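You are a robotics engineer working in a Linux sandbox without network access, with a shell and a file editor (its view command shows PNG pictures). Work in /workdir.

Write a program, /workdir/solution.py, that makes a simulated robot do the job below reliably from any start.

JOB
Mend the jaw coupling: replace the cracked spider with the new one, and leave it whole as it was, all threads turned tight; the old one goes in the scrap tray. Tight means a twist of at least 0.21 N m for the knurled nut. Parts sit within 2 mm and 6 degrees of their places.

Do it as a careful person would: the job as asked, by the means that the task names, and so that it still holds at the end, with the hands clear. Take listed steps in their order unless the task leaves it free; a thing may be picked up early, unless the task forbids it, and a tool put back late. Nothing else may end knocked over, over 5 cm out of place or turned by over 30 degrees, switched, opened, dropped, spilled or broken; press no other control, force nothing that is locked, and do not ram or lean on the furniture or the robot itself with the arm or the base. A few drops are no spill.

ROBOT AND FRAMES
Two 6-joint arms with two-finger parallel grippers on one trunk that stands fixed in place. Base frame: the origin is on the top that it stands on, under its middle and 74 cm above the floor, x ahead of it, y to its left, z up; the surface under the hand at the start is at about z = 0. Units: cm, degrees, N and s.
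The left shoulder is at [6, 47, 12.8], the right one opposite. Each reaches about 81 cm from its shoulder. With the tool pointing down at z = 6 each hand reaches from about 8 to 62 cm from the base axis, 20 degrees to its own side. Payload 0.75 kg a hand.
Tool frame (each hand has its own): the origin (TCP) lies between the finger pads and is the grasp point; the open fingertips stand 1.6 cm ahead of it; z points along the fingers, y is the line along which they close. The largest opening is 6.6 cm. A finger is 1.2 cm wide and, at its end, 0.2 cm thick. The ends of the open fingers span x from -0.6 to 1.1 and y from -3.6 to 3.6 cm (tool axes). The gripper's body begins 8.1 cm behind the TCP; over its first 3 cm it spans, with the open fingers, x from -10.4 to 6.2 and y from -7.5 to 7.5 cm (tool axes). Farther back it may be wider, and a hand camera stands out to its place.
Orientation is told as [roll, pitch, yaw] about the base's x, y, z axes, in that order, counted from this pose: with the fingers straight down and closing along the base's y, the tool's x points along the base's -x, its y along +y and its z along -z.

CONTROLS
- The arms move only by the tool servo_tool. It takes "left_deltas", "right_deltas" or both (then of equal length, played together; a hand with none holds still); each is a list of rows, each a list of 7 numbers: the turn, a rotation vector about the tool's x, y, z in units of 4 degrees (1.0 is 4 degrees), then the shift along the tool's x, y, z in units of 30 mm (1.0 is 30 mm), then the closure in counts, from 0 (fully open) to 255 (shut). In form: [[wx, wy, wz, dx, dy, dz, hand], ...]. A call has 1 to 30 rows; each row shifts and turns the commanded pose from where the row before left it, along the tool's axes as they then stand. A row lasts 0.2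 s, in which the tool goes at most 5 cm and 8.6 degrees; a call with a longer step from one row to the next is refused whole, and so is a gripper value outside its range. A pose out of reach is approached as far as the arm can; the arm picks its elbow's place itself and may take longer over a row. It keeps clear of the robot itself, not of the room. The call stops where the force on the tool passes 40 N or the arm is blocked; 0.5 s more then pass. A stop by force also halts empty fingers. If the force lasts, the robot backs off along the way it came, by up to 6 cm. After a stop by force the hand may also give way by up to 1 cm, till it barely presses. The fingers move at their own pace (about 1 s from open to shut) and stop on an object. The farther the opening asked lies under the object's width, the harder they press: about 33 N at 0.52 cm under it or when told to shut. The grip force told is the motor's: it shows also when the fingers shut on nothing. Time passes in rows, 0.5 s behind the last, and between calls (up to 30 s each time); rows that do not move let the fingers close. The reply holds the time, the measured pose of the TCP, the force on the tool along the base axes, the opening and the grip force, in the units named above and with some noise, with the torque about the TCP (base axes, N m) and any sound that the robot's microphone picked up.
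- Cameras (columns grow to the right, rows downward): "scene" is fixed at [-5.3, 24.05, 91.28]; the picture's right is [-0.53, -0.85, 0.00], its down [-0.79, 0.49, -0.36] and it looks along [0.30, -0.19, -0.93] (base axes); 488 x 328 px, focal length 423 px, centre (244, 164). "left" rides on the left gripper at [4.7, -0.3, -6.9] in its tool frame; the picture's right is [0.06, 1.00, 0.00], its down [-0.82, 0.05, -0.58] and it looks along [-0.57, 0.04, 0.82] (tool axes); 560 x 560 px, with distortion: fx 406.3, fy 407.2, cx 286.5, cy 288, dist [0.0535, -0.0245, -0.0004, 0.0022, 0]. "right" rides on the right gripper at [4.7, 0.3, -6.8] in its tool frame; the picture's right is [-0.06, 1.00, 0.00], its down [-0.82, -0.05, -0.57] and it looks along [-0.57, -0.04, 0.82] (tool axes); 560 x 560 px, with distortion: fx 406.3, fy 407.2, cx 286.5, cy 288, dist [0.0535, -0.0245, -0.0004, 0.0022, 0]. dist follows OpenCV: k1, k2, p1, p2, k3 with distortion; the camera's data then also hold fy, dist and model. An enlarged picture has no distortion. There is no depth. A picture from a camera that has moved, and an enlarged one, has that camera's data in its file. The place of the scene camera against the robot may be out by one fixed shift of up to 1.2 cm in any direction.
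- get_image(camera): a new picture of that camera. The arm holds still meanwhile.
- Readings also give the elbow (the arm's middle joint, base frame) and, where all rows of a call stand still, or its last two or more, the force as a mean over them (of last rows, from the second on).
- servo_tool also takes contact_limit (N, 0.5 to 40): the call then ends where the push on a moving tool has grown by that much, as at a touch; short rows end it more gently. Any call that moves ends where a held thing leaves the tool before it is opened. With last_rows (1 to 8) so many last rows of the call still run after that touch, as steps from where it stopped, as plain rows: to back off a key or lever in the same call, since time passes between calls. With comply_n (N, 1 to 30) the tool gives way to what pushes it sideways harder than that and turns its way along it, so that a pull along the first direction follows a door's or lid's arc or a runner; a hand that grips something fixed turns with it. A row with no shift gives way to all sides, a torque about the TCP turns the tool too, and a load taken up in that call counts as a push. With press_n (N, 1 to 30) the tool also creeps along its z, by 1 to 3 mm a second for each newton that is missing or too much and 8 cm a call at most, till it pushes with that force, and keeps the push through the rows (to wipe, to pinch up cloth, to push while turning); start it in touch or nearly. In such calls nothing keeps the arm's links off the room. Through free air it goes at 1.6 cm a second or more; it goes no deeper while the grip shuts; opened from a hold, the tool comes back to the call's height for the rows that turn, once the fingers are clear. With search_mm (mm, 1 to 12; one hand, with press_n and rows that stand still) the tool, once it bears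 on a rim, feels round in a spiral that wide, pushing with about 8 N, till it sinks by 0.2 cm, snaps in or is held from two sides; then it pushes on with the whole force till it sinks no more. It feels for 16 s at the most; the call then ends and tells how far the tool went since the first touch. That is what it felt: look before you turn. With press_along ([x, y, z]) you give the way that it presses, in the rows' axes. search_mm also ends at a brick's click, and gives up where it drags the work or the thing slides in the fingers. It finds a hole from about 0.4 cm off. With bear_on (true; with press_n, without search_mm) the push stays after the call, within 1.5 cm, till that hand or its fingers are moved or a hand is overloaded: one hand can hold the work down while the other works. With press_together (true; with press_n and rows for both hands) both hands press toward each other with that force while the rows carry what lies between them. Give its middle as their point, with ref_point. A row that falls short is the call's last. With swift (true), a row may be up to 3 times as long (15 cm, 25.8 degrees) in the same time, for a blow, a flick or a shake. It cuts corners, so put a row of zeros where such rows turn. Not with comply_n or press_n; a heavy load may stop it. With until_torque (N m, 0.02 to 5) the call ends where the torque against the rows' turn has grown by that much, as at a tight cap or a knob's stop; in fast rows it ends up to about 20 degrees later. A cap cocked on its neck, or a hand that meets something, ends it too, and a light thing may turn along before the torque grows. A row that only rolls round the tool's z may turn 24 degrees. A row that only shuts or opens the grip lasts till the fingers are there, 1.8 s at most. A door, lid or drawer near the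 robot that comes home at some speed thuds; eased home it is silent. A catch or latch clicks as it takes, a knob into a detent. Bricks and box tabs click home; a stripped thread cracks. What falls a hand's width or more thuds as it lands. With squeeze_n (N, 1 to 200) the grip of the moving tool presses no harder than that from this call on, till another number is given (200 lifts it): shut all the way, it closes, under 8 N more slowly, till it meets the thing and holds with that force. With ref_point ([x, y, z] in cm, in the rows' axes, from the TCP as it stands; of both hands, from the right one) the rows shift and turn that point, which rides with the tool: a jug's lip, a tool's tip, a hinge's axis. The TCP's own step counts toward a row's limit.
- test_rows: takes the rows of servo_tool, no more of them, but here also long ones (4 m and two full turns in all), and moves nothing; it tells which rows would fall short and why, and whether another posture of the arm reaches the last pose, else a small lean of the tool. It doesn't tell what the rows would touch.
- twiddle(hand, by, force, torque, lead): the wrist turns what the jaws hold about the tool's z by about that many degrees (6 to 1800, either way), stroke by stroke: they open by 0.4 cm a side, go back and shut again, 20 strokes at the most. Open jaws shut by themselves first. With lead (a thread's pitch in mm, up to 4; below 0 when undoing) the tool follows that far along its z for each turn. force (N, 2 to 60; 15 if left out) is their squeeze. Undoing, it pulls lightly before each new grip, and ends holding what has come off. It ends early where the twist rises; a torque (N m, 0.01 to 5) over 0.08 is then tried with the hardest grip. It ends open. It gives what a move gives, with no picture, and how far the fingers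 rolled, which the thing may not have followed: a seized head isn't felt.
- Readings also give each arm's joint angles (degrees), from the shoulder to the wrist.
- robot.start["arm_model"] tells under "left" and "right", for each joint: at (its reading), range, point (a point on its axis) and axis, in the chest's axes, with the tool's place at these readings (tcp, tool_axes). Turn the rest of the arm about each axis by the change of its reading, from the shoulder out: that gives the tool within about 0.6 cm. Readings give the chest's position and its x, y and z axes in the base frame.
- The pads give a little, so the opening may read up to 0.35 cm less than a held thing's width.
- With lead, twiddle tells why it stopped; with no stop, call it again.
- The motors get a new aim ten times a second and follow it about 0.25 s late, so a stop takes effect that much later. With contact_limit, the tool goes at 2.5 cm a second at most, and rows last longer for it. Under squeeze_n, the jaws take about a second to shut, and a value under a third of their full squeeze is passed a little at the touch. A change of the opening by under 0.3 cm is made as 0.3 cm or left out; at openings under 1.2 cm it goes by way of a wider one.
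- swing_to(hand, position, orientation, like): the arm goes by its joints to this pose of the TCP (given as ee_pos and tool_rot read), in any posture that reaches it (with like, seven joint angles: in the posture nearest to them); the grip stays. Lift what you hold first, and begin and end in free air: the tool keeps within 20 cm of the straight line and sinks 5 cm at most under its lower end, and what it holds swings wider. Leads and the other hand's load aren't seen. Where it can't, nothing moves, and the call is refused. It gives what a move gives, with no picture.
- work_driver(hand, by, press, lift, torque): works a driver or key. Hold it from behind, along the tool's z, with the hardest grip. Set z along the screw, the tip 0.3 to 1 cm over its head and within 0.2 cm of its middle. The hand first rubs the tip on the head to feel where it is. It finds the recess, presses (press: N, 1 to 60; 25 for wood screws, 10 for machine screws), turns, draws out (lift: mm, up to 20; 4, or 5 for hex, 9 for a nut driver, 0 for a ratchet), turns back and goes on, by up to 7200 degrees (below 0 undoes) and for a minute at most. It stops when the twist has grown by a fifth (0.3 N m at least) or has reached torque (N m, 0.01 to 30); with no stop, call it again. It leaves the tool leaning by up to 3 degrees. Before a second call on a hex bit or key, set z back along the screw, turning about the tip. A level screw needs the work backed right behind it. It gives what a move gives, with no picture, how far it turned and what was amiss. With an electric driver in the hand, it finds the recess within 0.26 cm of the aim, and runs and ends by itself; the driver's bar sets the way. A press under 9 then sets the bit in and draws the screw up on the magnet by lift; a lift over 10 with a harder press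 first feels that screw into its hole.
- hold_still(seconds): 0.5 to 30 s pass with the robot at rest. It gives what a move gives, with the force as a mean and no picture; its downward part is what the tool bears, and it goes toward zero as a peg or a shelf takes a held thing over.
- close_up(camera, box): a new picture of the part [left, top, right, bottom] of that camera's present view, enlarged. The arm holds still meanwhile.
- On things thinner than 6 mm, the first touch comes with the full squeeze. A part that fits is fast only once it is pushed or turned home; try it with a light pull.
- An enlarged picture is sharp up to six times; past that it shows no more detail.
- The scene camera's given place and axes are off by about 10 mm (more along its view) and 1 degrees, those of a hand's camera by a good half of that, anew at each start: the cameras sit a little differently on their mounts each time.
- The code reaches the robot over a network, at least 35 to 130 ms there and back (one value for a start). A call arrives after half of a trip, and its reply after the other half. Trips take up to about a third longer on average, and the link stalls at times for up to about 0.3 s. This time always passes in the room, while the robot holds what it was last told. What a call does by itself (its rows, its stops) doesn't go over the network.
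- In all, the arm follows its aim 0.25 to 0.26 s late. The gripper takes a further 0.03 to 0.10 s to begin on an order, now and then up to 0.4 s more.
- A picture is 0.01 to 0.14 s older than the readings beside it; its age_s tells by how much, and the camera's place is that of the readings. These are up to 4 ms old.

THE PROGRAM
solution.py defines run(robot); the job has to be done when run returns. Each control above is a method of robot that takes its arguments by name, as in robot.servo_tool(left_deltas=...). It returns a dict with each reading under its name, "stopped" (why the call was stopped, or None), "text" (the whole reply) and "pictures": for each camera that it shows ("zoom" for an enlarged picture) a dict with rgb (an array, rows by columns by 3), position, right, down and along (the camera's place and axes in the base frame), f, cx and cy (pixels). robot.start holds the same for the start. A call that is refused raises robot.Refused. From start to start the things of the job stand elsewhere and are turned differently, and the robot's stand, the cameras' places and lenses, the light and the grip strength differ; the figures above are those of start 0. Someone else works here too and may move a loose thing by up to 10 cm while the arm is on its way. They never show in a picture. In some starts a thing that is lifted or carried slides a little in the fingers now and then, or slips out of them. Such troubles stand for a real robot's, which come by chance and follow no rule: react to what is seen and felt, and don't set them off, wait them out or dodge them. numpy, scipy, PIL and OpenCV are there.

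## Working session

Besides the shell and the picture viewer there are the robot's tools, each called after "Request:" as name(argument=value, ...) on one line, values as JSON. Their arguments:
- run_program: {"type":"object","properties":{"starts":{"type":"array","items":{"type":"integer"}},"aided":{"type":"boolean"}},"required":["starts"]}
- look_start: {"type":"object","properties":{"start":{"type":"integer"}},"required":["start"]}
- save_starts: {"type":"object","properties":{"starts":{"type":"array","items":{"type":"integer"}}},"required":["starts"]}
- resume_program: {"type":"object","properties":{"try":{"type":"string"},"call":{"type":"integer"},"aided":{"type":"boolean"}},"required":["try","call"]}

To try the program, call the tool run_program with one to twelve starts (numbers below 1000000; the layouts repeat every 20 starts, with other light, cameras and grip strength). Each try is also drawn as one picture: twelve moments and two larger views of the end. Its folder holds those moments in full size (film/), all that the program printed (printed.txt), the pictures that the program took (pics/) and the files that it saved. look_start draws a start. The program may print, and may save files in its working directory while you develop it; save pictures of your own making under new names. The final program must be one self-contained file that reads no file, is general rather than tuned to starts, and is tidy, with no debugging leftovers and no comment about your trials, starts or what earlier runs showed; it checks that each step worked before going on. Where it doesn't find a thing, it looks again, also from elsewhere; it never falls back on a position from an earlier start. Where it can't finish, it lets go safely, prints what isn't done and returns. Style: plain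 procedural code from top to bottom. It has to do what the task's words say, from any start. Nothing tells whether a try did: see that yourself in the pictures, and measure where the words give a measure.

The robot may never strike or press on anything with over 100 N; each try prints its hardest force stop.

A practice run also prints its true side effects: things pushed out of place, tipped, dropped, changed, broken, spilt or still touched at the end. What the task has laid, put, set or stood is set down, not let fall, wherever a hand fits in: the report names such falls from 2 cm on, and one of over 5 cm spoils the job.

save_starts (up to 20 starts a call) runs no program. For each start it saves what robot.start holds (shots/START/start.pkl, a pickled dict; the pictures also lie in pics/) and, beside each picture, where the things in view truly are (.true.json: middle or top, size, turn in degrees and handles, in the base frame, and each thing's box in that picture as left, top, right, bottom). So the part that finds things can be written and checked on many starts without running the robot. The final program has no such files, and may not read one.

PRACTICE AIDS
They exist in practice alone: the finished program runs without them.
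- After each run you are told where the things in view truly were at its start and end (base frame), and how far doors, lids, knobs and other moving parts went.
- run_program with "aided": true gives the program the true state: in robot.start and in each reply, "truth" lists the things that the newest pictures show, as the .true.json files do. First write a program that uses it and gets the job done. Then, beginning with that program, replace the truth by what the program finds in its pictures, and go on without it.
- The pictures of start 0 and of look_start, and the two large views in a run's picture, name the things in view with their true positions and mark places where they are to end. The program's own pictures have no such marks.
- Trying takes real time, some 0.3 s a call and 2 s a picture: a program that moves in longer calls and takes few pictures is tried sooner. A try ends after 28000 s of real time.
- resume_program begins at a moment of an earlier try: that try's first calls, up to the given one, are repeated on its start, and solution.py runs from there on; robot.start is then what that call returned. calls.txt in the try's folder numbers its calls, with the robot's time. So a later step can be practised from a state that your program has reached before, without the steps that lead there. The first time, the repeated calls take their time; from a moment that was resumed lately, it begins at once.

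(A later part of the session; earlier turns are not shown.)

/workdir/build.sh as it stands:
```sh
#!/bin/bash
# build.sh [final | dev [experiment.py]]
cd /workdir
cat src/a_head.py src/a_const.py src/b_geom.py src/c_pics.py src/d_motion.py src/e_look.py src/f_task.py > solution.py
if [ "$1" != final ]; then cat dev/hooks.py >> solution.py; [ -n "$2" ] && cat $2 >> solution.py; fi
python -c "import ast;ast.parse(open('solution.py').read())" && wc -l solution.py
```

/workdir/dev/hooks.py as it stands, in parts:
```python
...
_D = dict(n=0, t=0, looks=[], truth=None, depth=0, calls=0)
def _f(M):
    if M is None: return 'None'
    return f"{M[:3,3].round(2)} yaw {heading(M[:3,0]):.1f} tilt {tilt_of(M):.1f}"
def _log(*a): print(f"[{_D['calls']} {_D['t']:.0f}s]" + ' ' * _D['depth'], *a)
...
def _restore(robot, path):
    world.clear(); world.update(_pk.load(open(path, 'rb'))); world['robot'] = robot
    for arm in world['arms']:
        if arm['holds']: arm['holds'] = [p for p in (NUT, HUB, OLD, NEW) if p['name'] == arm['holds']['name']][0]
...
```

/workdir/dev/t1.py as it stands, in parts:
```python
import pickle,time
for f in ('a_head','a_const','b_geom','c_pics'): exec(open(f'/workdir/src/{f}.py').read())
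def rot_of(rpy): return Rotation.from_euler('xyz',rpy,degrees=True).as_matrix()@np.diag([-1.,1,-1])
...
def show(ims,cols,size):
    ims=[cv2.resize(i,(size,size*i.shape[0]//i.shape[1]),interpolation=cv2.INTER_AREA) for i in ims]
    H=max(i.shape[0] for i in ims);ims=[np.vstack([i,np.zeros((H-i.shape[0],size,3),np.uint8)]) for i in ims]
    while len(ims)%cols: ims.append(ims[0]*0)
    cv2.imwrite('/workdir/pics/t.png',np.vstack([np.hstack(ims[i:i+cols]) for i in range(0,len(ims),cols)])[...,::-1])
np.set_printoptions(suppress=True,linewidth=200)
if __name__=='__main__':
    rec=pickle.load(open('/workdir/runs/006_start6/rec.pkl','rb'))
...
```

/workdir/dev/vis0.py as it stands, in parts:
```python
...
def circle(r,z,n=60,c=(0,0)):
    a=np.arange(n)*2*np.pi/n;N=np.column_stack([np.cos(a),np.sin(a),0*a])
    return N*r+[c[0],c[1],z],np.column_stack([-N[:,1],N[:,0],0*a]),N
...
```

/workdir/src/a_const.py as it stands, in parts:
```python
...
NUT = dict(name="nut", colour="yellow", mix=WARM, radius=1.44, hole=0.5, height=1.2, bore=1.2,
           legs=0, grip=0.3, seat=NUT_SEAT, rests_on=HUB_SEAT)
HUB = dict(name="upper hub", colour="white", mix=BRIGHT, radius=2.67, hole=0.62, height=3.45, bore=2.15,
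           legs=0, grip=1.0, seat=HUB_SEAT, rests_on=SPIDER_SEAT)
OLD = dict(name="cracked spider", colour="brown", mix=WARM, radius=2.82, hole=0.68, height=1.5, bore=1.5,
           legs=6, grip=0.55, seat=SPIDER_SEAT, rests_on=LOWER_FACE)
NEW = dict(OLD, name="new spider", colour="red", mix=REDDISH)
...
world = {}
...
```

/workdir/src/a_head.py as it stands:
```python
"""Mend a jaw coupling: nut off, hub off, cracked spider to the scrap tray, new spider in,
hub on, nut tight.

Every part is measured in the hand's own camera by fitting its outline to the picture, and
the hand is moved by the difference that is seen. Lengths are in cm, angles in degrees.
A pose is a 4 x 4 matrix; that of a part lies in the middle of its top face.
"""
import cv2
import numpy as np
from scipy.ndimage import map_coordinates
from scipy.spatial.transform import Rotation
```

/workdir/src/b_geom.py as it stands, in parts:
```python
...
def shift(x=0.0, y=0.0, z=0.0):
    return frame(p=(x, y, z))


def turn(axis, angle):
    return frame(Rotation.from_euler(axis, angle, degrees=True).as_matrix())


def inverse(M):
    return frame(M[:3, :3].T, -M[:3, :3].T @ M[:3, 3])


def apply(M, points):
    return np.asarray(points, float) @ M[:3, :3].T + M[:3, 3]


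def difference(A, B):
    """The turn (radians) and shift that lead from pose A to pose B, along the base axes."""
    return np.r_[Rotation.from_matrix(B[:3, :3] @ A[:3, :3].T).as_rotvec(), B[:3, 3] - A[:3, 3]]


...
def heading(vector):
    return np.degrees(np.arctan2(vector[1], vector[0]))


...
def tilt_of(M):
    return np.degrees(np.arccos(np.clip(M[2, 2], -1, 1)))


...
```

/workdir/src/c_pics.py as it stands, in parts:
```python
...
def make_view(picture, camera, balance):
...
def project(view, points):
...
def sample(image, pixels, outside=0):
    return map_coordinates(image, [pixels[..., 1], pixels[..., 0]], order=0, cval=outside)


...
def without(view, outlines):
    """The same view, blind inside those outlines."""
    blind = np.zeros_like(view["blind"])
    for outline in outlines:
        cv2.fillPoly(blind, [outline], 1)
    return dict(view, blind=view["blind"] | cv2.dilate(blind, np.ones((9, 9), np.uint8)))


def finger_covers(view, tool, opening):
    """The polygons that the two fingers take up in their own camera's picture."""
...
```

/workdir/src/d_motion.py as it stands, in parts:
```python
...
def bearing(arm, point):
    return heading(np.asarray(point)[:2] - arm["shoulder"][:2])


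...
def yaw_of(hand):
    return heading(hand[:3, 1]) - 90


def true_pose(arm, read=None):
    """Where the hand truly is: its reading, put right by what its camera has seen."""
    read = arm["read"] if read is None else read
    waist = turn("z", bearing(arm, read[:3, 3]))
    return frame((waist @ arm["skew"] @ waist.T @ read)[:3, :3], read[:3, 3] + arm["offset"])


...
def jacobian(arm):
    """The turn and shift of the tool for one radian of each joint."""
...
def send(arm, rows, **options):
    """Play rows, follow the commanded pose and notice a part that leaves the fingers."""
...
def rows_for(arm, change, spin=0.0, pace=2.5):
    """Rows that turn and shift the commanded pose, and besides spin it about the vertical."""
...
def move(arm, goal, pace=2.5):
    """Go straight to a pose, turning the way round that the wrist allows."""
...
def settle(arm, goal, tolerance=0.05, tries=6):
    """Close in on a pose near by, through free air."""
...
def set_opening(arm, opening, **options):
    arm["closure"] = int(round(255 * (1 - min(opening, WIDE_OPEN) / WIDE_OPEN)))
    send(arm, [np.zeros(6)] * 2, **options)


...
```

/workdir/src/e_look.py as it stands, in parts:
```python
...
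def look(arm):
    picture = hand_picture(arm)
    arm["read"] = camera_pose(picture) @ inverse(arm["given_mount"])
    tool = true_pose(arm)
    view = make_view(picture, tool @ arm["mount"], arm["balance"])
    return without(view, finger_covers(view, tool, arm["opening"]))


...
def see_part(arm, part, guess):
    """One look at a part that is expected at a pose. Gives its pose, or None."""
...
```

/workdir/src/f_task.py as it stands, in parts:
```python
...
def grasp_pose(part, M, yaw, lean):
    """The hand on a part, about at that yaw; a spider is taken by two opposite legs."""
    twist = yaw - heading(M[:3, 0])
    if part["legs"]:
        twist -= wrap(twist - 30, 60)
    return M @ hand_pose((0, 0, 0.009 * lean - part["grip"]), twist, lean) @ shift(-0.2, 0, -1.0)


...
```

```bash
cd /workdir; grep -n "" runs/011_start3/printed.txt | sed -n 151,215p | cut -c1-170; sed -n 19p runs/011_start3/printed.txt; sed -n 43,47p runs/011_start3/calls.txt | cut -c1-300
```

```text
151:[300 365s]  set_down [17. 14.  0.]
152:[303 369s]   see_in_hand -> q 0.71/36 [ 0.32  0.04 -0.01] at [17.14 14.08  8.37] yaw -15.1 tilt 1.1 TRUE [16.7, 13.3, 6.6] -105.0 1
153:[306 372s]   settle -> n=3 [ 0.09 -0.14  0.2 ] [ 0.  -0.1  0.5]
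154:[314 379s]   climb -> False n=8 to 1.47 at [17.04 13.57  3.52] part [17.01 13.89  3.5 ] yaw -14.2 tilt 0.5
155:[316 381s]  hover_over upper hub
156:[318 382s]   see_part -> upper hub q 0.83/1 [17.07 13.95  3.5 ] yaw -14.2 tilt 0.4 TRUE [16.6, 13.2, 1.7] -104.0 0
157:[318 382s]  hover_over -> left yaw -73 lean 5
158:[318 382s] scrap_old_spider CKPT
159:[318 382s]  hover_over cracked spider
160:[322 387s]   fit_fixture -> q 0.97/1 [29.4   0.69 12.48] yaw -0.4 tilt 0.2
161:[322 387s]   see_part -> cracked spider q 0.60/93 [29.36  0.65  8.94] yaw -0.6 tilt 0.6 TRUE [29.0, 0.0, 8.2] -90.0 0
162:[322 387s]  hover_over -> left yaw -90 lean 5
163:[322 387s]  hover_over cracked spider
164:[324 389s]   fit_fixture -> q 0.97/1 [29.36  0.66 12.73] yaw -0.3 tilt 0.1
165:[324 389s]   see_part -> cracked spider q 0.57/93 [29.35  0.62  8.94] yaw -0.6 tilt 0.8 TRUE [29.0, 0.0, 8.2] -90.0 0
166:[324 389s]  hover_over -> left yaw -91 lean 5
167:[324 389s]  pick_up cracked spider
168:[326 392s]   settle -> n=2 [ 0.02 -0.01  0.06] [0.9 0.3 0.2]
169:[327 392s]   fit_fixture -> q 0.96/1 [29.36  0.66 12.58] yaw -0.4 tilt 0.0
170:[327 392s]   see_part -> cracked spider q 0.56/51 [29.34  0.62  8.94] yaw -0.6 tilt 0.7 TRUE [29.0, 0.0, 8.2] -90.0 0
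171:[332 398s]   settle -> n=5 [-0.02 -0.05 -0.19] [-0.  -0.1  0. ] band [0.29 0.54 0.38 0.2  0.06 0.15]
172:[335 401s]   climb -> True n=3 to 9.55 at [29.28  0.41  9.49]
173:[341 406s]   settle -> n=6 [-0.05 -0.12  0.18] [-0.  -0.2 -0.1] band [0.33 0.56 0.37 0.12 0.09 0.14]
174:[342 406s]   fit_fixture -> q 1.00/1 [29.33  0.66 12.64] yaw -0.5 tilt 0.1
175:[342 406s]   see_part -> cracked spider q 0.56/51 [29.34  0.6   8.94] yaw -0.5 tilt 0.7 TRUE [29.0, 0.0, 8.2] -90.0 0
176:[348 412s]   settle -> n=6 [ 0.02  0.02 -0.08] [0.3 0.  0. ] band [0.32 0.73 0.61 0.08 0.24 0.24]
177:[349 412s]   fit_fixture -> q 0.98/1 [29.36  0.66 12.59] yaw -0.4 tilt 0.1
178:[349 412s]   see_part -> cracked spider q 0.54/51 [29.33  0.59  8.94] yaw -0.1 tilt 0.9 TRUE [29.0, 0.0, 8.2] -90.0 0
179:[351 415s]   settle -> n=2 [0.03 0.04 0.  ] [-0.1  0.   0.1]
180:[352 415s]   fit_fixture -> q 1.00/1 [29.35  0.66 12.61] yaw -0.4 tilt 0.1
181:[352 415s]   see_part -> cracked spider q 0.52/51 [29.34  0.59  8.95] yaw 0.1 tilt 0.8 TRUE [29.0, 0.0, 8.2] -90.0 0
182:[362 424s]   climb -> True n=9 to 15.39 at [29.44  0.22 15.44] part [29.44  0.38 14.95] yaw 0.0 tilt 0.6
183:[362 424s]  pick_up -> opening 5.52
184:[362 424s]  put_in_tray left
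185:[365 428s]   see_in_hand -> q 0.59/108 [0.2  0.01 0.51] at [30.61 20.72 14.26] yaw 43.3 tilt 2.3 TRUE [30.4, 20.1, 13.5] -46.0 3
186:[365 428s]   see_tray -> [29.32 17.23  0.  ] yaw 90.0 tilt 0.0 TRUE [29.2, 16.4, 1.5] -92.0 0
187:[368 431s]   see_in_hand -> q 0.34/108 [0.2  0.01 0.51] at [26.11 21.48 13.58] yaw 38.6 tilt 3.6 TRUE [25.8, 20.9, 12.8] -51.0 4
188:[368 431s]   see_tray -> None TRUE [29.2, 16.4, 1.5] -92.0 0
189:[368 431s]   free_spot -> [17. 22.  0.]
190:[368 431s]   set_down [17. 22.  0.]
191:[371 435s]    see_in_hand -> q 0.99/1 [0.18 0.01 0.52] at [17.05 21.82  5.93] yaw 29.6 tilt 1.3 TRUE [16.6, 21.1, 5.2] -60.0 1
192:[373 438s]    settle -> n=2 [ 0.06 -0.12 -0.2 ] [1.2 0.5 0.1]
193:[378 442s]    !! servo_tool stopped in row 1 (left hand): the held thing left the tool; the commanded pose is now the measured one ['stops so far: 1', 'stopped in row
194:Trying again: the cracked spider slipped out of the fingers.
195:[380 444s]  hover_over cracked spider
196:[382 446s]   see_part -> cracked spider q 0.88/1 [17.19 22.    1.58] yaw 30.0 tilt 0.1 TRUE [16.8, 21.3, 0.8] -60.0 0
197:[382 446s]  hover_over -> left yaw -61 lean 0
198:[382 446s]  pick_up cracked spider
199:[384 449s]   settle -> n=2 [-0.1   0.09 -0.22] [0.3 0.2 0.9]
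200:[385 449s]   see_part -> cracked spider q 0.90/1 [17.2  21.99  1.61] yaw 29.9 tilt 0.3 TRUE [16.8, 21.3, 0.8] -60.0 0
201:[388 452s]   settle -> n=3 [-0.01  0.01 -0.1 ] [ 0.1 -0.1  0. ]
202:[391 454s]   climb -> True n=3 to 2.16 at [17.28 21.98  2.04]
203:[394 457s]   settle -> n=3 [-0.02 -0.03 -0.03] [ 0.  -0.1 -0.3]
204:[395 457s]   see_part -> cracked spider q 0.89/1 [17.14 22.01  1.59] yaw 29.8 tilt 0.5 TRUE [16.8, 21.3, 0.8] -60.0 0
205:[397 459s]   settle -> n=2 [ 0.01 -0.04  0.01] [ 0.1 -0.   0.1]
206:[398 459s]   see_part -> cracked spider q 0.88/1 [17.16 21.99  1.57] yaw 29.8 tilt 0.4 TRUE [16.8, 21.3, 0.8] -60.0 0
207:Trying again: the fingers did not close properly on the cracked spider.
208:[401 463s]  hover_over cracked spider
209:[403 464s]   see_part -> cracked spider q 0.85/1 [17.31 22.12  1.58] yaw 30.0 tilt 0.1 TRUE [16.9, 21.4, 0.8] -60.0 0
210:[403 464s]  hover_over -> left yaw -60 lean 0
211:[403 464s]  pick_up cracked spider
212:[405 467s]   settle -> n=2 [-0.06  0.11 -0.13] [ 0.3  0.5 -0.1]
213:[406 467s]   see_part -> cracked spider q 0.92/1 [17.3  22.13  1.57] yaw 29.8 tilt 0.1 TRUE [16.9, 21.4, 0.8] -60.0 0
214:[407 468s]   settle -> n=1 [ 0.04  0.04 -0.01] [ 0.5  0.4 -0.4]
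215:[410 471s]   climb -> True n=3 to 2.12 at [17.24 22.02  1.95]
[45 61s]   !! servo_tool stopped in row 5 (left hand): the held thing left the tool; the commanded pose is now the measured one ['stopped in row 5 (left hand): the held thing left the tool; the commanded pose is now the measured one']
43 57.2 s servo_tool
44 58.6 s servo_tool
45 60.6 s servo_tool
46 60.7 s get_image
47 63.4 s servo_tool
```

```bash
cd /workdir; cat > dev/lk.py <<'E'
"""helpers for offline work on looks.pkl"""
import pickle,time,sys
for f in ('a_head','a_const','b_geom','c_pics','d_motion','e_look','f_task'): exec(open(f'/workdir/src/{f}.py').read())
np.set_printoptions(suppress=True,linewidth=200)
import glob
def load(run):
    L=pickle.load(open(glob.glob(f'/workdir/runs/{run:03d}_*')[0]+'/looks.pkl','rb'))
    return {l['call']:l for l in L}
def view_of(l):
    pic=dict(l['pic'],rgb=cv2.imdecode(l['pic']['png'],1));arm=dict(l['arm'])
    if arm['holds']: arm['holds']=[p for p in (NUT,HUB,OLD,NEW) if p['name']==arm['holds']['name']][0]
    world.update(fixture=l['fixture'],open_face=l['face'],poses=dict(l['poses']))
    tool=true_pose(arm);view=make_view(pic,tool@arm['mount'],arm['balance'])
    return arm,without(view,finger_covers(view,tool,arm['opening']))
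def img(view,gamma=0.8): return (np.clip(view['rgb'],0,1)**gamma*255).astype(np.uint8).copy()
def draw(view,M,outline_from,im=None,col=(255,0,255)):
    if im is None: im=img(view)
    o=outline_from(apply(inverse(M),view['camera'][:3,3]));uv=project(view,apply(M,o[:,:3]))
    for p,b in zip(uv,sample(view['blind'],uv,1)):
        if not b: cv2.circle(im,tuple(int(round(x)) for x in p),1,col,-1)
    return im
def show(ims,cols,size):
    ims=[cv2.resize(i,(size,size*i.shape[0]//i.shape[1]),interpolation=cv2.INTER_AREA if size<i.shape[1] else cv2.INTER_CUBIC) for i in ims]
    H=max(i.shape[0] for i in ims);ims=[np.vstack([i,np.zeros((H-i.shape[0],size,3),np.uint8)]) for i in ims]
    while len(ims)%cols: ims.append(ims[0]*0)
    cv2.imwrite('/workdir/pics/t.png',np.vstack([np.hstack(ims[i:i+cols]) for i in range(0,len(ims),cols)])[...,::-1])
def fmt(M): return 'None' if M is None else f"{M[:3,3].round(2)} yaw {heading(M[:3,0]):.1f} tilt {tilt_of(M):.1f}"
if __name__=='__main__':
    L=load(int(sys.argv[1]));ims=[]
    for c in sys.argv[4:]:
        im=img(view_of(L[int(c)])[1]);cv2.putText(im,c,(5,25),0,0.9,(255,0,255),2);ims.append(im)
    show(ims,int(sys.argv[2]),int(sys.argv[3]))
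E
rm -f pics/t.png; python dev/lk.py 11 4 380 68 88 238 303 342 365 368 398
```

```text
(no output)
```

View /workdir/pics/t.png

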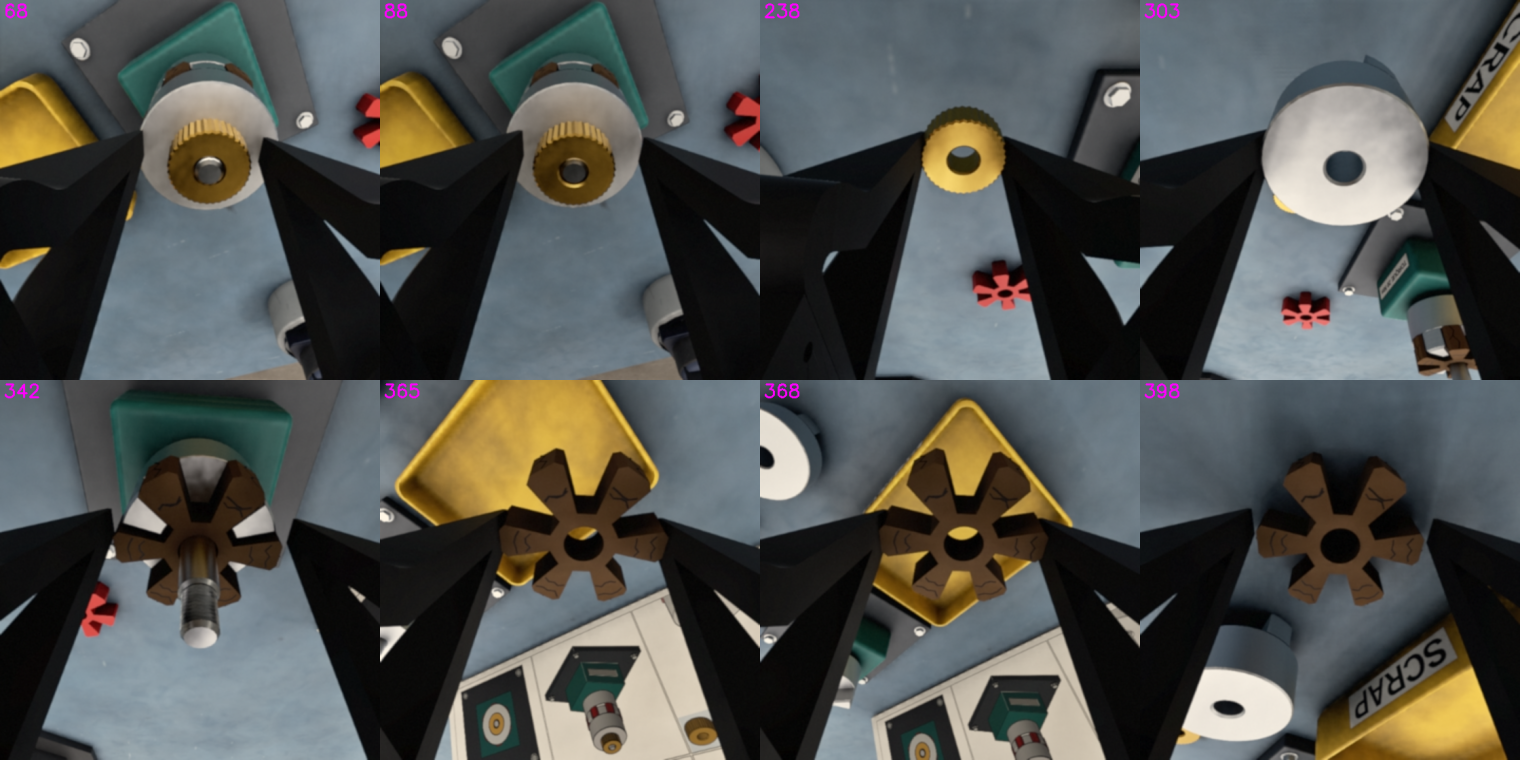

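```bash
cd /workdir; cat >> dev/hooks.py <<'E'
def _resume(robot, run, ckpt, call=None):
    import glob
    d = glob.glob(f'/workdir/runs/{run:03d}_*')[0]
    _restore(robot, f'{d}/ckpt_{ckpt}.pkl'); _D['calls'] = call or ckpt
    robot.start = dict(robot.start); robot.start.setdefault('chest position', [0, 0, 12.8])
    if call:
        l = [l for l in _pk.load(open(d + '/looks.pkl', 'rb')) if l['call'] == call][0]
        arm = [a for a in world['arms'] if a['side'] == l['arm']['side']][0]
        arm.update(l['arm']); world.update(poses=l['poses'], open_face=l['face'])
        if arm['holds']: arm['holds'] = [p for p in (NUT, HUB, OLD, NEW) if p['name'] == arm['holds']['name']][0]
        return arm
E
cat > dev/x1.py <<'E'
def _experiment(robot):
    arm=_resume(robot,11,318,398)
    for k in range(2):
        set_opening(arm,0);print('closed',arm['opening'],_D['rep']['left_finger_force'],_D['rep']['left_ft_force'],_D['t']);look(arm)
        send(arm,[np.zeros(6)]*3);print('later',arm['opening']);look(arm)
        set_opening(arm,6.6);M=see_part(arm,OLD,world['poses'][OLD['name']])
        settle(arm,grasp_pose(OLD,M,yaw_of(true_pose(arm)),0))
        if k==0: send(arm,[np.zeros(6)],squeeze_n=15);arm['closure']=255;send(arm,[np.zeros(6)]*6,squeeze_n=15);print('soft',arm['opening']);look(arm);set_opening(arm,6.6,squeeze_n=200)
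    move(arm,shift(z=8)@true_pose(arm))
    az=bearing(arm,arm['read'][:3,3]);W=turn('z',az)[:3,:3];log=[]
    for name,v in (('tang',W[:,1]),('rad',W[:,0]),('up',W[:,2])):
        for s in [1]*8+[-1]*12+[0,0]:
            send(arm,rows_for(arm,np.r_[0,0,0,v*0.15*s]))
            log.append((name,s,arm['aim'].copy(),arm['read'].copy(),jacobian(arm),_D['rep']['left_ft_force']))
    _pk.dump((W,log),open('log.pkl','wb'))
E
./build.sh dev dev/x1.py
```

```text
1301 solution.py
```

Request:
resume_program(try="011_start3", call=398, aided=true)

```text
start 3: the program ran to its end; ended at 535 s after 93 calls; force stops 0; side effects: none; picture: runs/012_start3/film.png
truly, at the start (base frame, cm): new spider middle [20.4, -11.6, 0.8], turned 135.0 degrees; upper coupling hub middle [29.0, 0.0, 9.4], turned -90.0 degrees; knurled nut middle [29.0, 0.0, 11.7], turned -90.0 degrees; cracked spider middle [29.0, 0.0, 8.2], turned -90.0 degrees; scrap top [29.2, 16.4, 0.4], turned -92.0 degrees; scrap tray middle [29.2, 16.4, 1.5], turned -92.0 degrees; leaflet middle [53.9, 5.5, 13.3], turned -100.0 degrees
truly, at the end (base frame, cm): new spider middle [20.4, -11.6, 0.8], turned 135.0 degrees; upper coupling hub middle [16.6, 13.2, 1.7], turned -104.0 degrees; knurled nut middle [15.9, 5.0, 0.6], turned 116.0 degrees; cracked spider middle [17.0, 21.4, 0.8], turned -59.0 degrees; scrap top [29.2, 16.4, 0.4], turned -92.0 degrees; scrap tray middle [29.2, 16.4, 1.5], turned -92.0 degrees; leaflet middle [53.9, 5.5, 13.3], turned -100.0 degrees
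closed 4.05 29.6 [0.8, -2.4, 0.7] 460.7
later 4.05
[404 464s] see_part -> cracked spider q 0.88/1 [17.29 22.11  1.58] yaw 29.8 tilt 0.5 TRUE [16.9, 21.4, 0.8] -59.0 0
[408 467s] settle -> n=4 [-0.   -0.01 -0.08] [0.1 0.2 0.3]
soft 4.7
closed 4.03 29.9 [-0.2, 2.5, 0.1] 473.4
later 4.03
[418 476s] see_part -> cracked spider q 0.88/1 [17.41 22.03  1.57] yaw 30.4 tilt 0.4 TRUE [17.0, 21.4, 0.8] -59.0 0
[424 481s] settle -> n=6 [ 0.01 -0.26  0.12] [-0.  -0.3  0.1] band [0.23 0.5  0.36 0.23 0.08 0.06]
[491 535s] end; cpu 1
```

```bash
cd /workdir; rm -f pics/t.png; python - <<'E'
exec(open('/workdir/dev/lk.py').read().split("if __name__")[0])
L=load(12);print(list(L))
ks=list(L)
show([img(view_of(L[k])[1])[60:400,100:470] for k in (ks[2],ks[0],ks[3])],3,450)
W,log=pickle.load(open('runs/012_start3/log.pkl','rb'))
for i,(name,s,aim,read,J,F) in enumerate(log):
    d=difference(read,aim)
    if i: 
        st=difference(log[i-1][3],read)
        print(name,s,'moved',(W.T@st[3:]*10).round(1),'lag q',np.degrees(np.linalg.solve(J,d)).round(2)[[0,1,2,4]])
E
```

```text
[400, 402, 404, 411, 414, 416, 418]
tang 1 moved [0.8 1.7 0.8] lag q [-0.31 -0.43 -0.44  0.04]
tang 1 moved [0.4 1.  0.1] lag q [-0.4  -0.49 -0.36  0.01]
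tang 1 moved [-0.   1.1  0. ] lag q [-0.49 -0.42 -0.43  0.11]
tang 1 moved [0.1 2.4 0. ] lag q [-0.31 -0.43 -0.41  0.11]
tang 1 moved [0.1 1.3 0.4] lag q [-0.35 -0.4  -0.36  0.02]
tang 1 moved [0.  1.  0.1] lag q [-0.46 -0.39 -0.35  0.  ]
tang 1 moved [-0.   1.3  0. ] lag q [-0.49 -0.38 -0.36  0.  ]
tang -1 moved [0.1 0.4 0.2] lag q [-0.1  -0.38 -0.31 -0.04]
tang -1 moved [-0.1 -0.   0.1] lag q [ 0.19 -0.36 -0.32 -0.06]
tang -1 moved [ 0.3 -1.2  0.3] lag q [ 0.27 -0.39 -0.21 -0.13]
tang -1 moved [ 0.2 -1.4 -0.1] lag q [ 0.28 -0.38 -0.25 -0.01]
tang -1 moved [-0.  -1.5  0.4] lag q [ 0.27 -0.33 -0.21 -0.09]
tang -1 moved [ 0.1 -1.5 -0.3] lag q [ 0.21 -0.38 -0.22 -0.04]
tang -1 moved [ 0.1 -1.6  0.2] lag q [ 0.18 -0.38 -0.18 -0.08]
tang -1 moved [-0.1 -1.3  0.2] lag q [ 0.22 -0.29 -0.23 -0.02]
tang -1 moved [ 0.3 -1.3  0.2] lag q [ 0.25 -0.25 -0.22  0.03]
tang -1 moved [ 0.  -1.6  0. ] lag q [ 0.23 -0.26 -0.21  0.03]
tang -1 moved [-0.  -1.4  0. ] lag q [ 0.25 -0.26 -0.22  0.03]
tang -1 moved [ 0.3 -1.2  0. ] lag q [ 0.3  -0.31 -0.16  0.02]
tang 0 moved [ 0.1 -0.   0.1] lag q [ 0.28 -0.25 -0.2   0.1 ]
tang 0 moved [ 0.1 -0.   0. ] lag q [ 0.27 -0.27 -0.18  0.1 ]
rad 1 moved [ 0.1 -0.   0.1] lag q [ 0.26 -0.   -0.44  0.1 ]
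rad 1 moved [ 1.4 -0.3  1.1] lag q [ 0.18  0.26 -0.47  0.06]
rad 1 moved [ 1.1  0.  -0.4] lag q [ 0.19  0.22 -0.52  0.05]
rad 1 moved [ 1.4 -0.   0.6] lag q [ 0.19  0.29 -0.47 -0.07]
rad 1 moved [ 1.3 -0.2  0.2] lag q [ 0.15  0.34 -0.47 -0.11]
rad 1 moved [ 1.3 -0.1 -0.2] lag q [ 0.15  0.29 -0.47 -0.16]
rad 1 moved [ 1.4 -0.  -0.5] lag q [ 0.14  0.25 -0.54 -0.06]
rad 1 moved [ 1.9 -0.1  0.2] lag q [ 0.11  0.26 -0.5  -0.  ]
rad -1 moved [0.1 0.  0. ] lag q [ 0.14 -0.1  -0.11 -0.13]
rad -1 moved [ 0.1 -0.   0. ] lag q [ 0.13 -0.32  0.13 -0.06]
rad -1 moved [0.2 0.  0. ] lag q [ 0.14 -0.63  0.48 -0.09]
rad -1 moved [-1.3 -0.2 -0.1] lag q [ 0.1  -0.68  0.5  -0.07]
rad -1 moved [-0.9  0.1  0.4] lag q [ 0.11 -0.7   0.61 -0.06]
rad -1 moved [-2.   0.  -0.2] lag q [ 0.12 -0.7   0.56 -0.11]
rad -1 moved [-1.4  0.1 -0.1] lag q [ 0.14 -0.73  0.57 -0.09]
rad -1 moved [-1.4  0.  -0.1] lag q [ 0.15 -0.75  0.57 -0.06]
rad -1 moved [-1.4 -0.1  0.5] lag q [ 0.12 -0.72  0.64 -0.16]
rad -1 moved [-1.3  0.1 -0.1] lag q [ 0.12 -0.71  0.6  -0.04]
rad -1 moved [-2.3 -0.2  0.5] lag q [ 0.09 -0.52  0.51 -0.13]
rad -1 moved [-2.   0.2 -0.7] lag q [ 0.13 -0.56  0.39 -0.08]
rad 0 moved [-0.1 -0.  -0.1] lag q [ 0.12 -0.54  0.35 -0.05]
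rad 0 moved [-0.  -0.1  0. ] lag q [ 0.1  -0.54  0.34 -0.05]
up 1 moved [-0.3  0.   0.6] lag q [ 0.1  -0.5   0.12  0.24]
up 1 moved [-1.2  0.   0.3] lag q [ 0.12 -0.59 -0.06  0.21]
up 1 moved [-0.9 -0.   0.9] lag q [ 0.05 -0.56 -0.23  0.24]
up 1 moved [-1.1 -0.   0.9] lag q [ 0.05 -0.54 -0.39  0.18]
up 1 moved [-0.6 -0.1  0.3] lag q [ 0.05 -0.61 -0.58  0.34]
up 1 moved [-0.3  0.1  1.8] lag q [ 0.08 -0.59 -0.54  0.18]
up 1 moved [-0.4 -0.   0.9] lag q [ 0.08 -0.57 -0.7   0.31]
up 1 moved [ 0.2 -0.1  2.4] lag q [ 0.06 -0.51 -0.57  0.12]
up -1 moved [ 0.5  0.1 -0.1] lag q [ 0.07 -0.33 -0.43  0.01]
up -1 moved [ 1.1 -0.2  0. ] lag q [ 0.08 -0.2  -0.23 -0.01]
up -1 moved [1.7 0.  0. ] lag q [ 0.05 -0.1   0.    0.05]
up -1 moved [ 0.6  0.1 -0.1] lag q [ 0.05  0.05  0.15 -0.05]
up -1 moved [ 1.5 -0.3 -0.1] lag q [0.03 0.16 0.35 0.05]
up -1 moved [ 0.6 -0.2 -0.7] lag q [-0.01  0.19  0.49 -0.02]
up -1 moved [ 0.4  0.1 -1.2] lag q [ 0.01  0.16  0.59 -0.09]
up -1 moved [-0.2  0.2 -1.4] lag q [ 0.05  0.22  0.55 -0.11]
up -1 moved [-0.4 -0.4 -1.8] lag q [-0.03  0.26  0.44 -0.05]
up -1 moved [ 0.2  0.2 -1.1] lag q [ 0.02  0.27  0.53 -0.13]
up -1 moved [ 0.2 -0.1 -1.6] lag q [ 0.    0.23  0.55 -0.11]
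up -1 moved [-0.7 -0.  -1.8] lag q [-0.    0.33  0.38 -0.05]
up 0 moved [-0.1 -0.  -0.4] lag q [-0.    0.25  0.37 -0.06]
up 0 moved [-0.1  0.  -0.1] lag q [ 0.    0.25  0.34 -0.04]
```

View /workdir/pics/t.png

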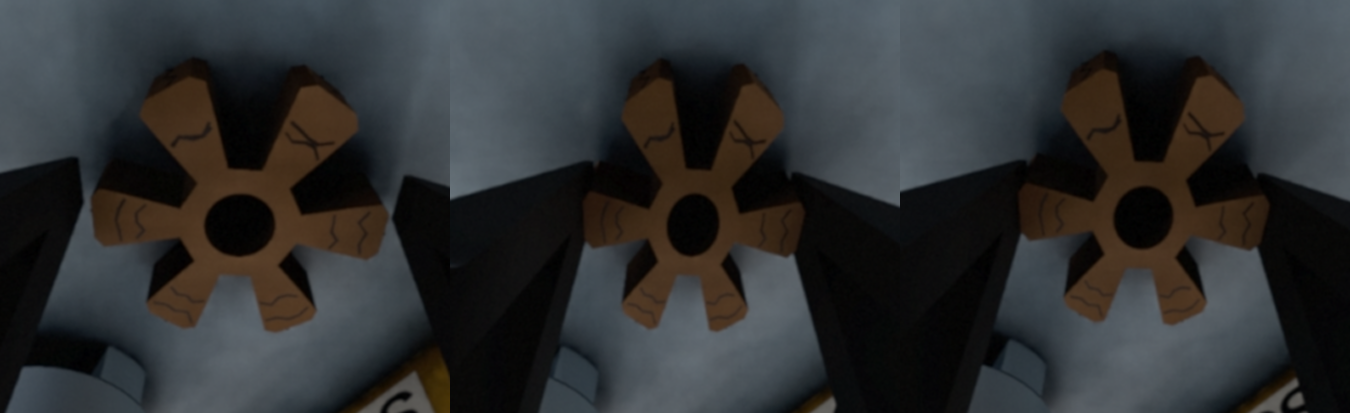

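```bash
cd /workdir && ls && cat build.sh && wc -l src/*.py && cat src/a_head.py src/a_const.py src/b_geom.py
```

```text
build.sh
dev
pics
runs
shots
solution.py
src
start0
#!/bin/bash
# build.sh [final | dev [experiment.py]]
cd /workdir
cat src/a_head.py src/a_const.py src/b_geom.py src/c_pics.py src/d_motion.py src/e_look.py src/f_task.py > solution.py
if [ "$1" != final ]; then cat dev/hooks.py >> solution.py; [ -n "$2" ] && cat $2 >> solution.py; fi
python -c "import ast;ast.parse(open('solution.py').read())" && wc -l solution.py
   55 src/a_const.py
   12 src/a_head.py
   53 src/b_geom.py
  228 src/c_pics.py
  195 src/d_motion.py
  242 src/e_look.py
  404 src/f_task.py
 1189 total
"""Mend a jaw coupling: nut off, hub off, cracked spider to the scrap tray, new spider in,
hub on, nut tight.

Every part is measured in the hand's own camera by fitting its outline to the picture, and
the hand is moved by the difference that is seen. Lengths are in cm, angles in degrees.
A pose is a 4 x 4 matrix; that of a part lies in the middle of its top face.
"""
import cv2
import numpy as np
from scipy.ndimage import map_coordinates
from scipy.spatial.transform import Rotation

# Mixes of red, green and blue that show an edge, and ranges of hue, saturation and value.
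BRIGHT = np.array([1, 1, 1]) / 3
GREENISH = np.array([-1.0, 1.0, 0.0])
REDDISH = np.array([1.0, -1.0, 0.0])
WARM = np.array([1.0, 0.0, -1.0])
COLOURS = {
    "table": ((188, 224), (0.1, 0.45), (0.25, 0.85)),
    "white": ((0, 360), (0.0, 0.24), (0.58, 9.0)),
    "green": ((150, 186), (0.42, 1.0), (0.1, 0.7)),
    "yellow": ((34, 56), (0.5, 1.0), (0.25, 9.0)),
    "brown": ((14, 34), (0.45, 1.0), (0.08, 0.55)),
    "red": ((-14, 13), (0.45, 1.0), (0.15, 9.0)),
}

# The fixture, from the middle of its foot, and the scrap tray.
PLATE_HALF, PLATE_TOP = 6.57, 0.8
BLOCK_HALF, BLOCK_TOP = 3.6, 4.29
LOWER_FACE, JAW_TOP, STUD_TOP = 7.4, 8.7, 12.6
SPIDER_SEAT, HUB_SEAT, NUT_SEAT = 8.9, 11.1, 12.3
THREAD_LENGTH = 0.7
TIGHT = 0.3
TRAY_HALF, TRAY_RIM, TRAY_FLOOR = (7.5, 6.0), 3.0, 0.4

# The parts. bore is how far the hole reaches down, grip how far under the top the pads take hold.
SPIDER_LEG = [(1.15, -0.32, 0), (2.62, -0.62, 0), (2.82, -0.46, 0), (2.82, 0.46, 0), (2.62, 0.62, 0), (1.15, 0.32, 0)]
NUT = dict(name="nut", colour="yellow", mix=WARM, radius=1.44, hole=0.5, height=1.2, bore=1.2,
           legs=0, grip=0.3, seat=NUT_SEAT, rests_on=HUB_SEAT)
HUB = dict(name="upper hub", colour="white", mix=BRIGHT, radius=2.67, hole=0.62, height=3.45, bore=2.15,
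           legs=0, grip=1.0, seat=HUB_SEAT, rests_on=SPIDER_SEAT)
OLD = dict(name="cracked spider", colour="brown", mix=WARM, radius=2.82, hole=0.68, height=1.5, bore=1.5,
           legs=6, grip=0.55, seat=SPIDER_SEAT, rests_on=LOWER_FACE)
NEW = dict(OLD, name="new spider", colour="red", mix=REDDISH)

# The tip, inner and outer edge of a shut finger as its camera sees them, in the tool's frame.
FINGER_EDGES = [((0.72, 0, 1.606), (-0.03, 0, 1.606)),
                ((-0.362, 0.055, 1.0), (-2.397, 0.62, -4.5)),
                ((0.957, 0.462, 1.0), (1.441, 1.574, -1.5))]
WIDE_OPEN = 6.6
WRIST_TO_TOOL, WRIST_REACH = 20.0, 59.6
JOINT_FRICTION = np.radians([0.3, 0.6, 0.35, 0.2, 0.2, 0.2])
DOWN = np.diag([-1.0, 1.0, -1.0, 1.0])

# The table top, cell by cell.
CELLS = np.stack(np.meshgrid(np.arange(0.0, 65), np.arange(-48.0, 49), [0.0], indexing="ij"), -1)[:, :, 0]

world = {}


class Mishap(Exception):
    """A step went wrong and can be tried again."""


class Unfinished(Exception):
    """The job cannot be finished."""


# ---------------------------------------------------------------- poses

def frame(R=np.eye(3), p=(0, 0, 0)):
    M = np.eye(4)
    M[:3, :3], M[:3, 3] = R, p
    return M


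def shift(x=0.0, y=0.0, z=0.0):
    return frame(p=(x, y, z))


def turn(axis, angle):
    return frame(Rotation.from_euler(axis, angle, degrees=True).as_matrix())


def inverse(M):
    return frame(M[:3, :3].T, -M[:3, :3].T @ M[:3, 3])


def apply(M, points):
    return np.asarray(points, float) @ M[:3, :3].T + M[:3, 3]


def difference(A, B):
    """The turn (radians) and shift that lead from pose A to pose B, along the base axes."""
    return np.r_[Rotation.from_matrix(B[:3, :3] @ A[:3, :3].T).as_rotvec(), B[:3, 3] - A[:3, 3]]


def displaced(M, change):
    return frame(Rotation.from_rotvec(change[:3]).as_matrix() @ M[:3, :3], M[:3, 3] + change[3:])


def heading(vector):
    return np.degrees(np.arctan2(vector[1], vector[0]))


def wrap(angle, period=360.0):
    return (angle + period / 2) % period - period / 2


def tilt_of(M):
    return np.degrees(np.arccos(np.clip(M[2, 2], -1, 1)))


def upright(M):
    return shift(*M[:3, 3]) @ turn("z", heading(M[:3, 0]))


def apart(a, b):
    return np.linalg.norm(np.asarray(a)[..., :2] - np.asarray(b)[..., :2], axis=-1)
```

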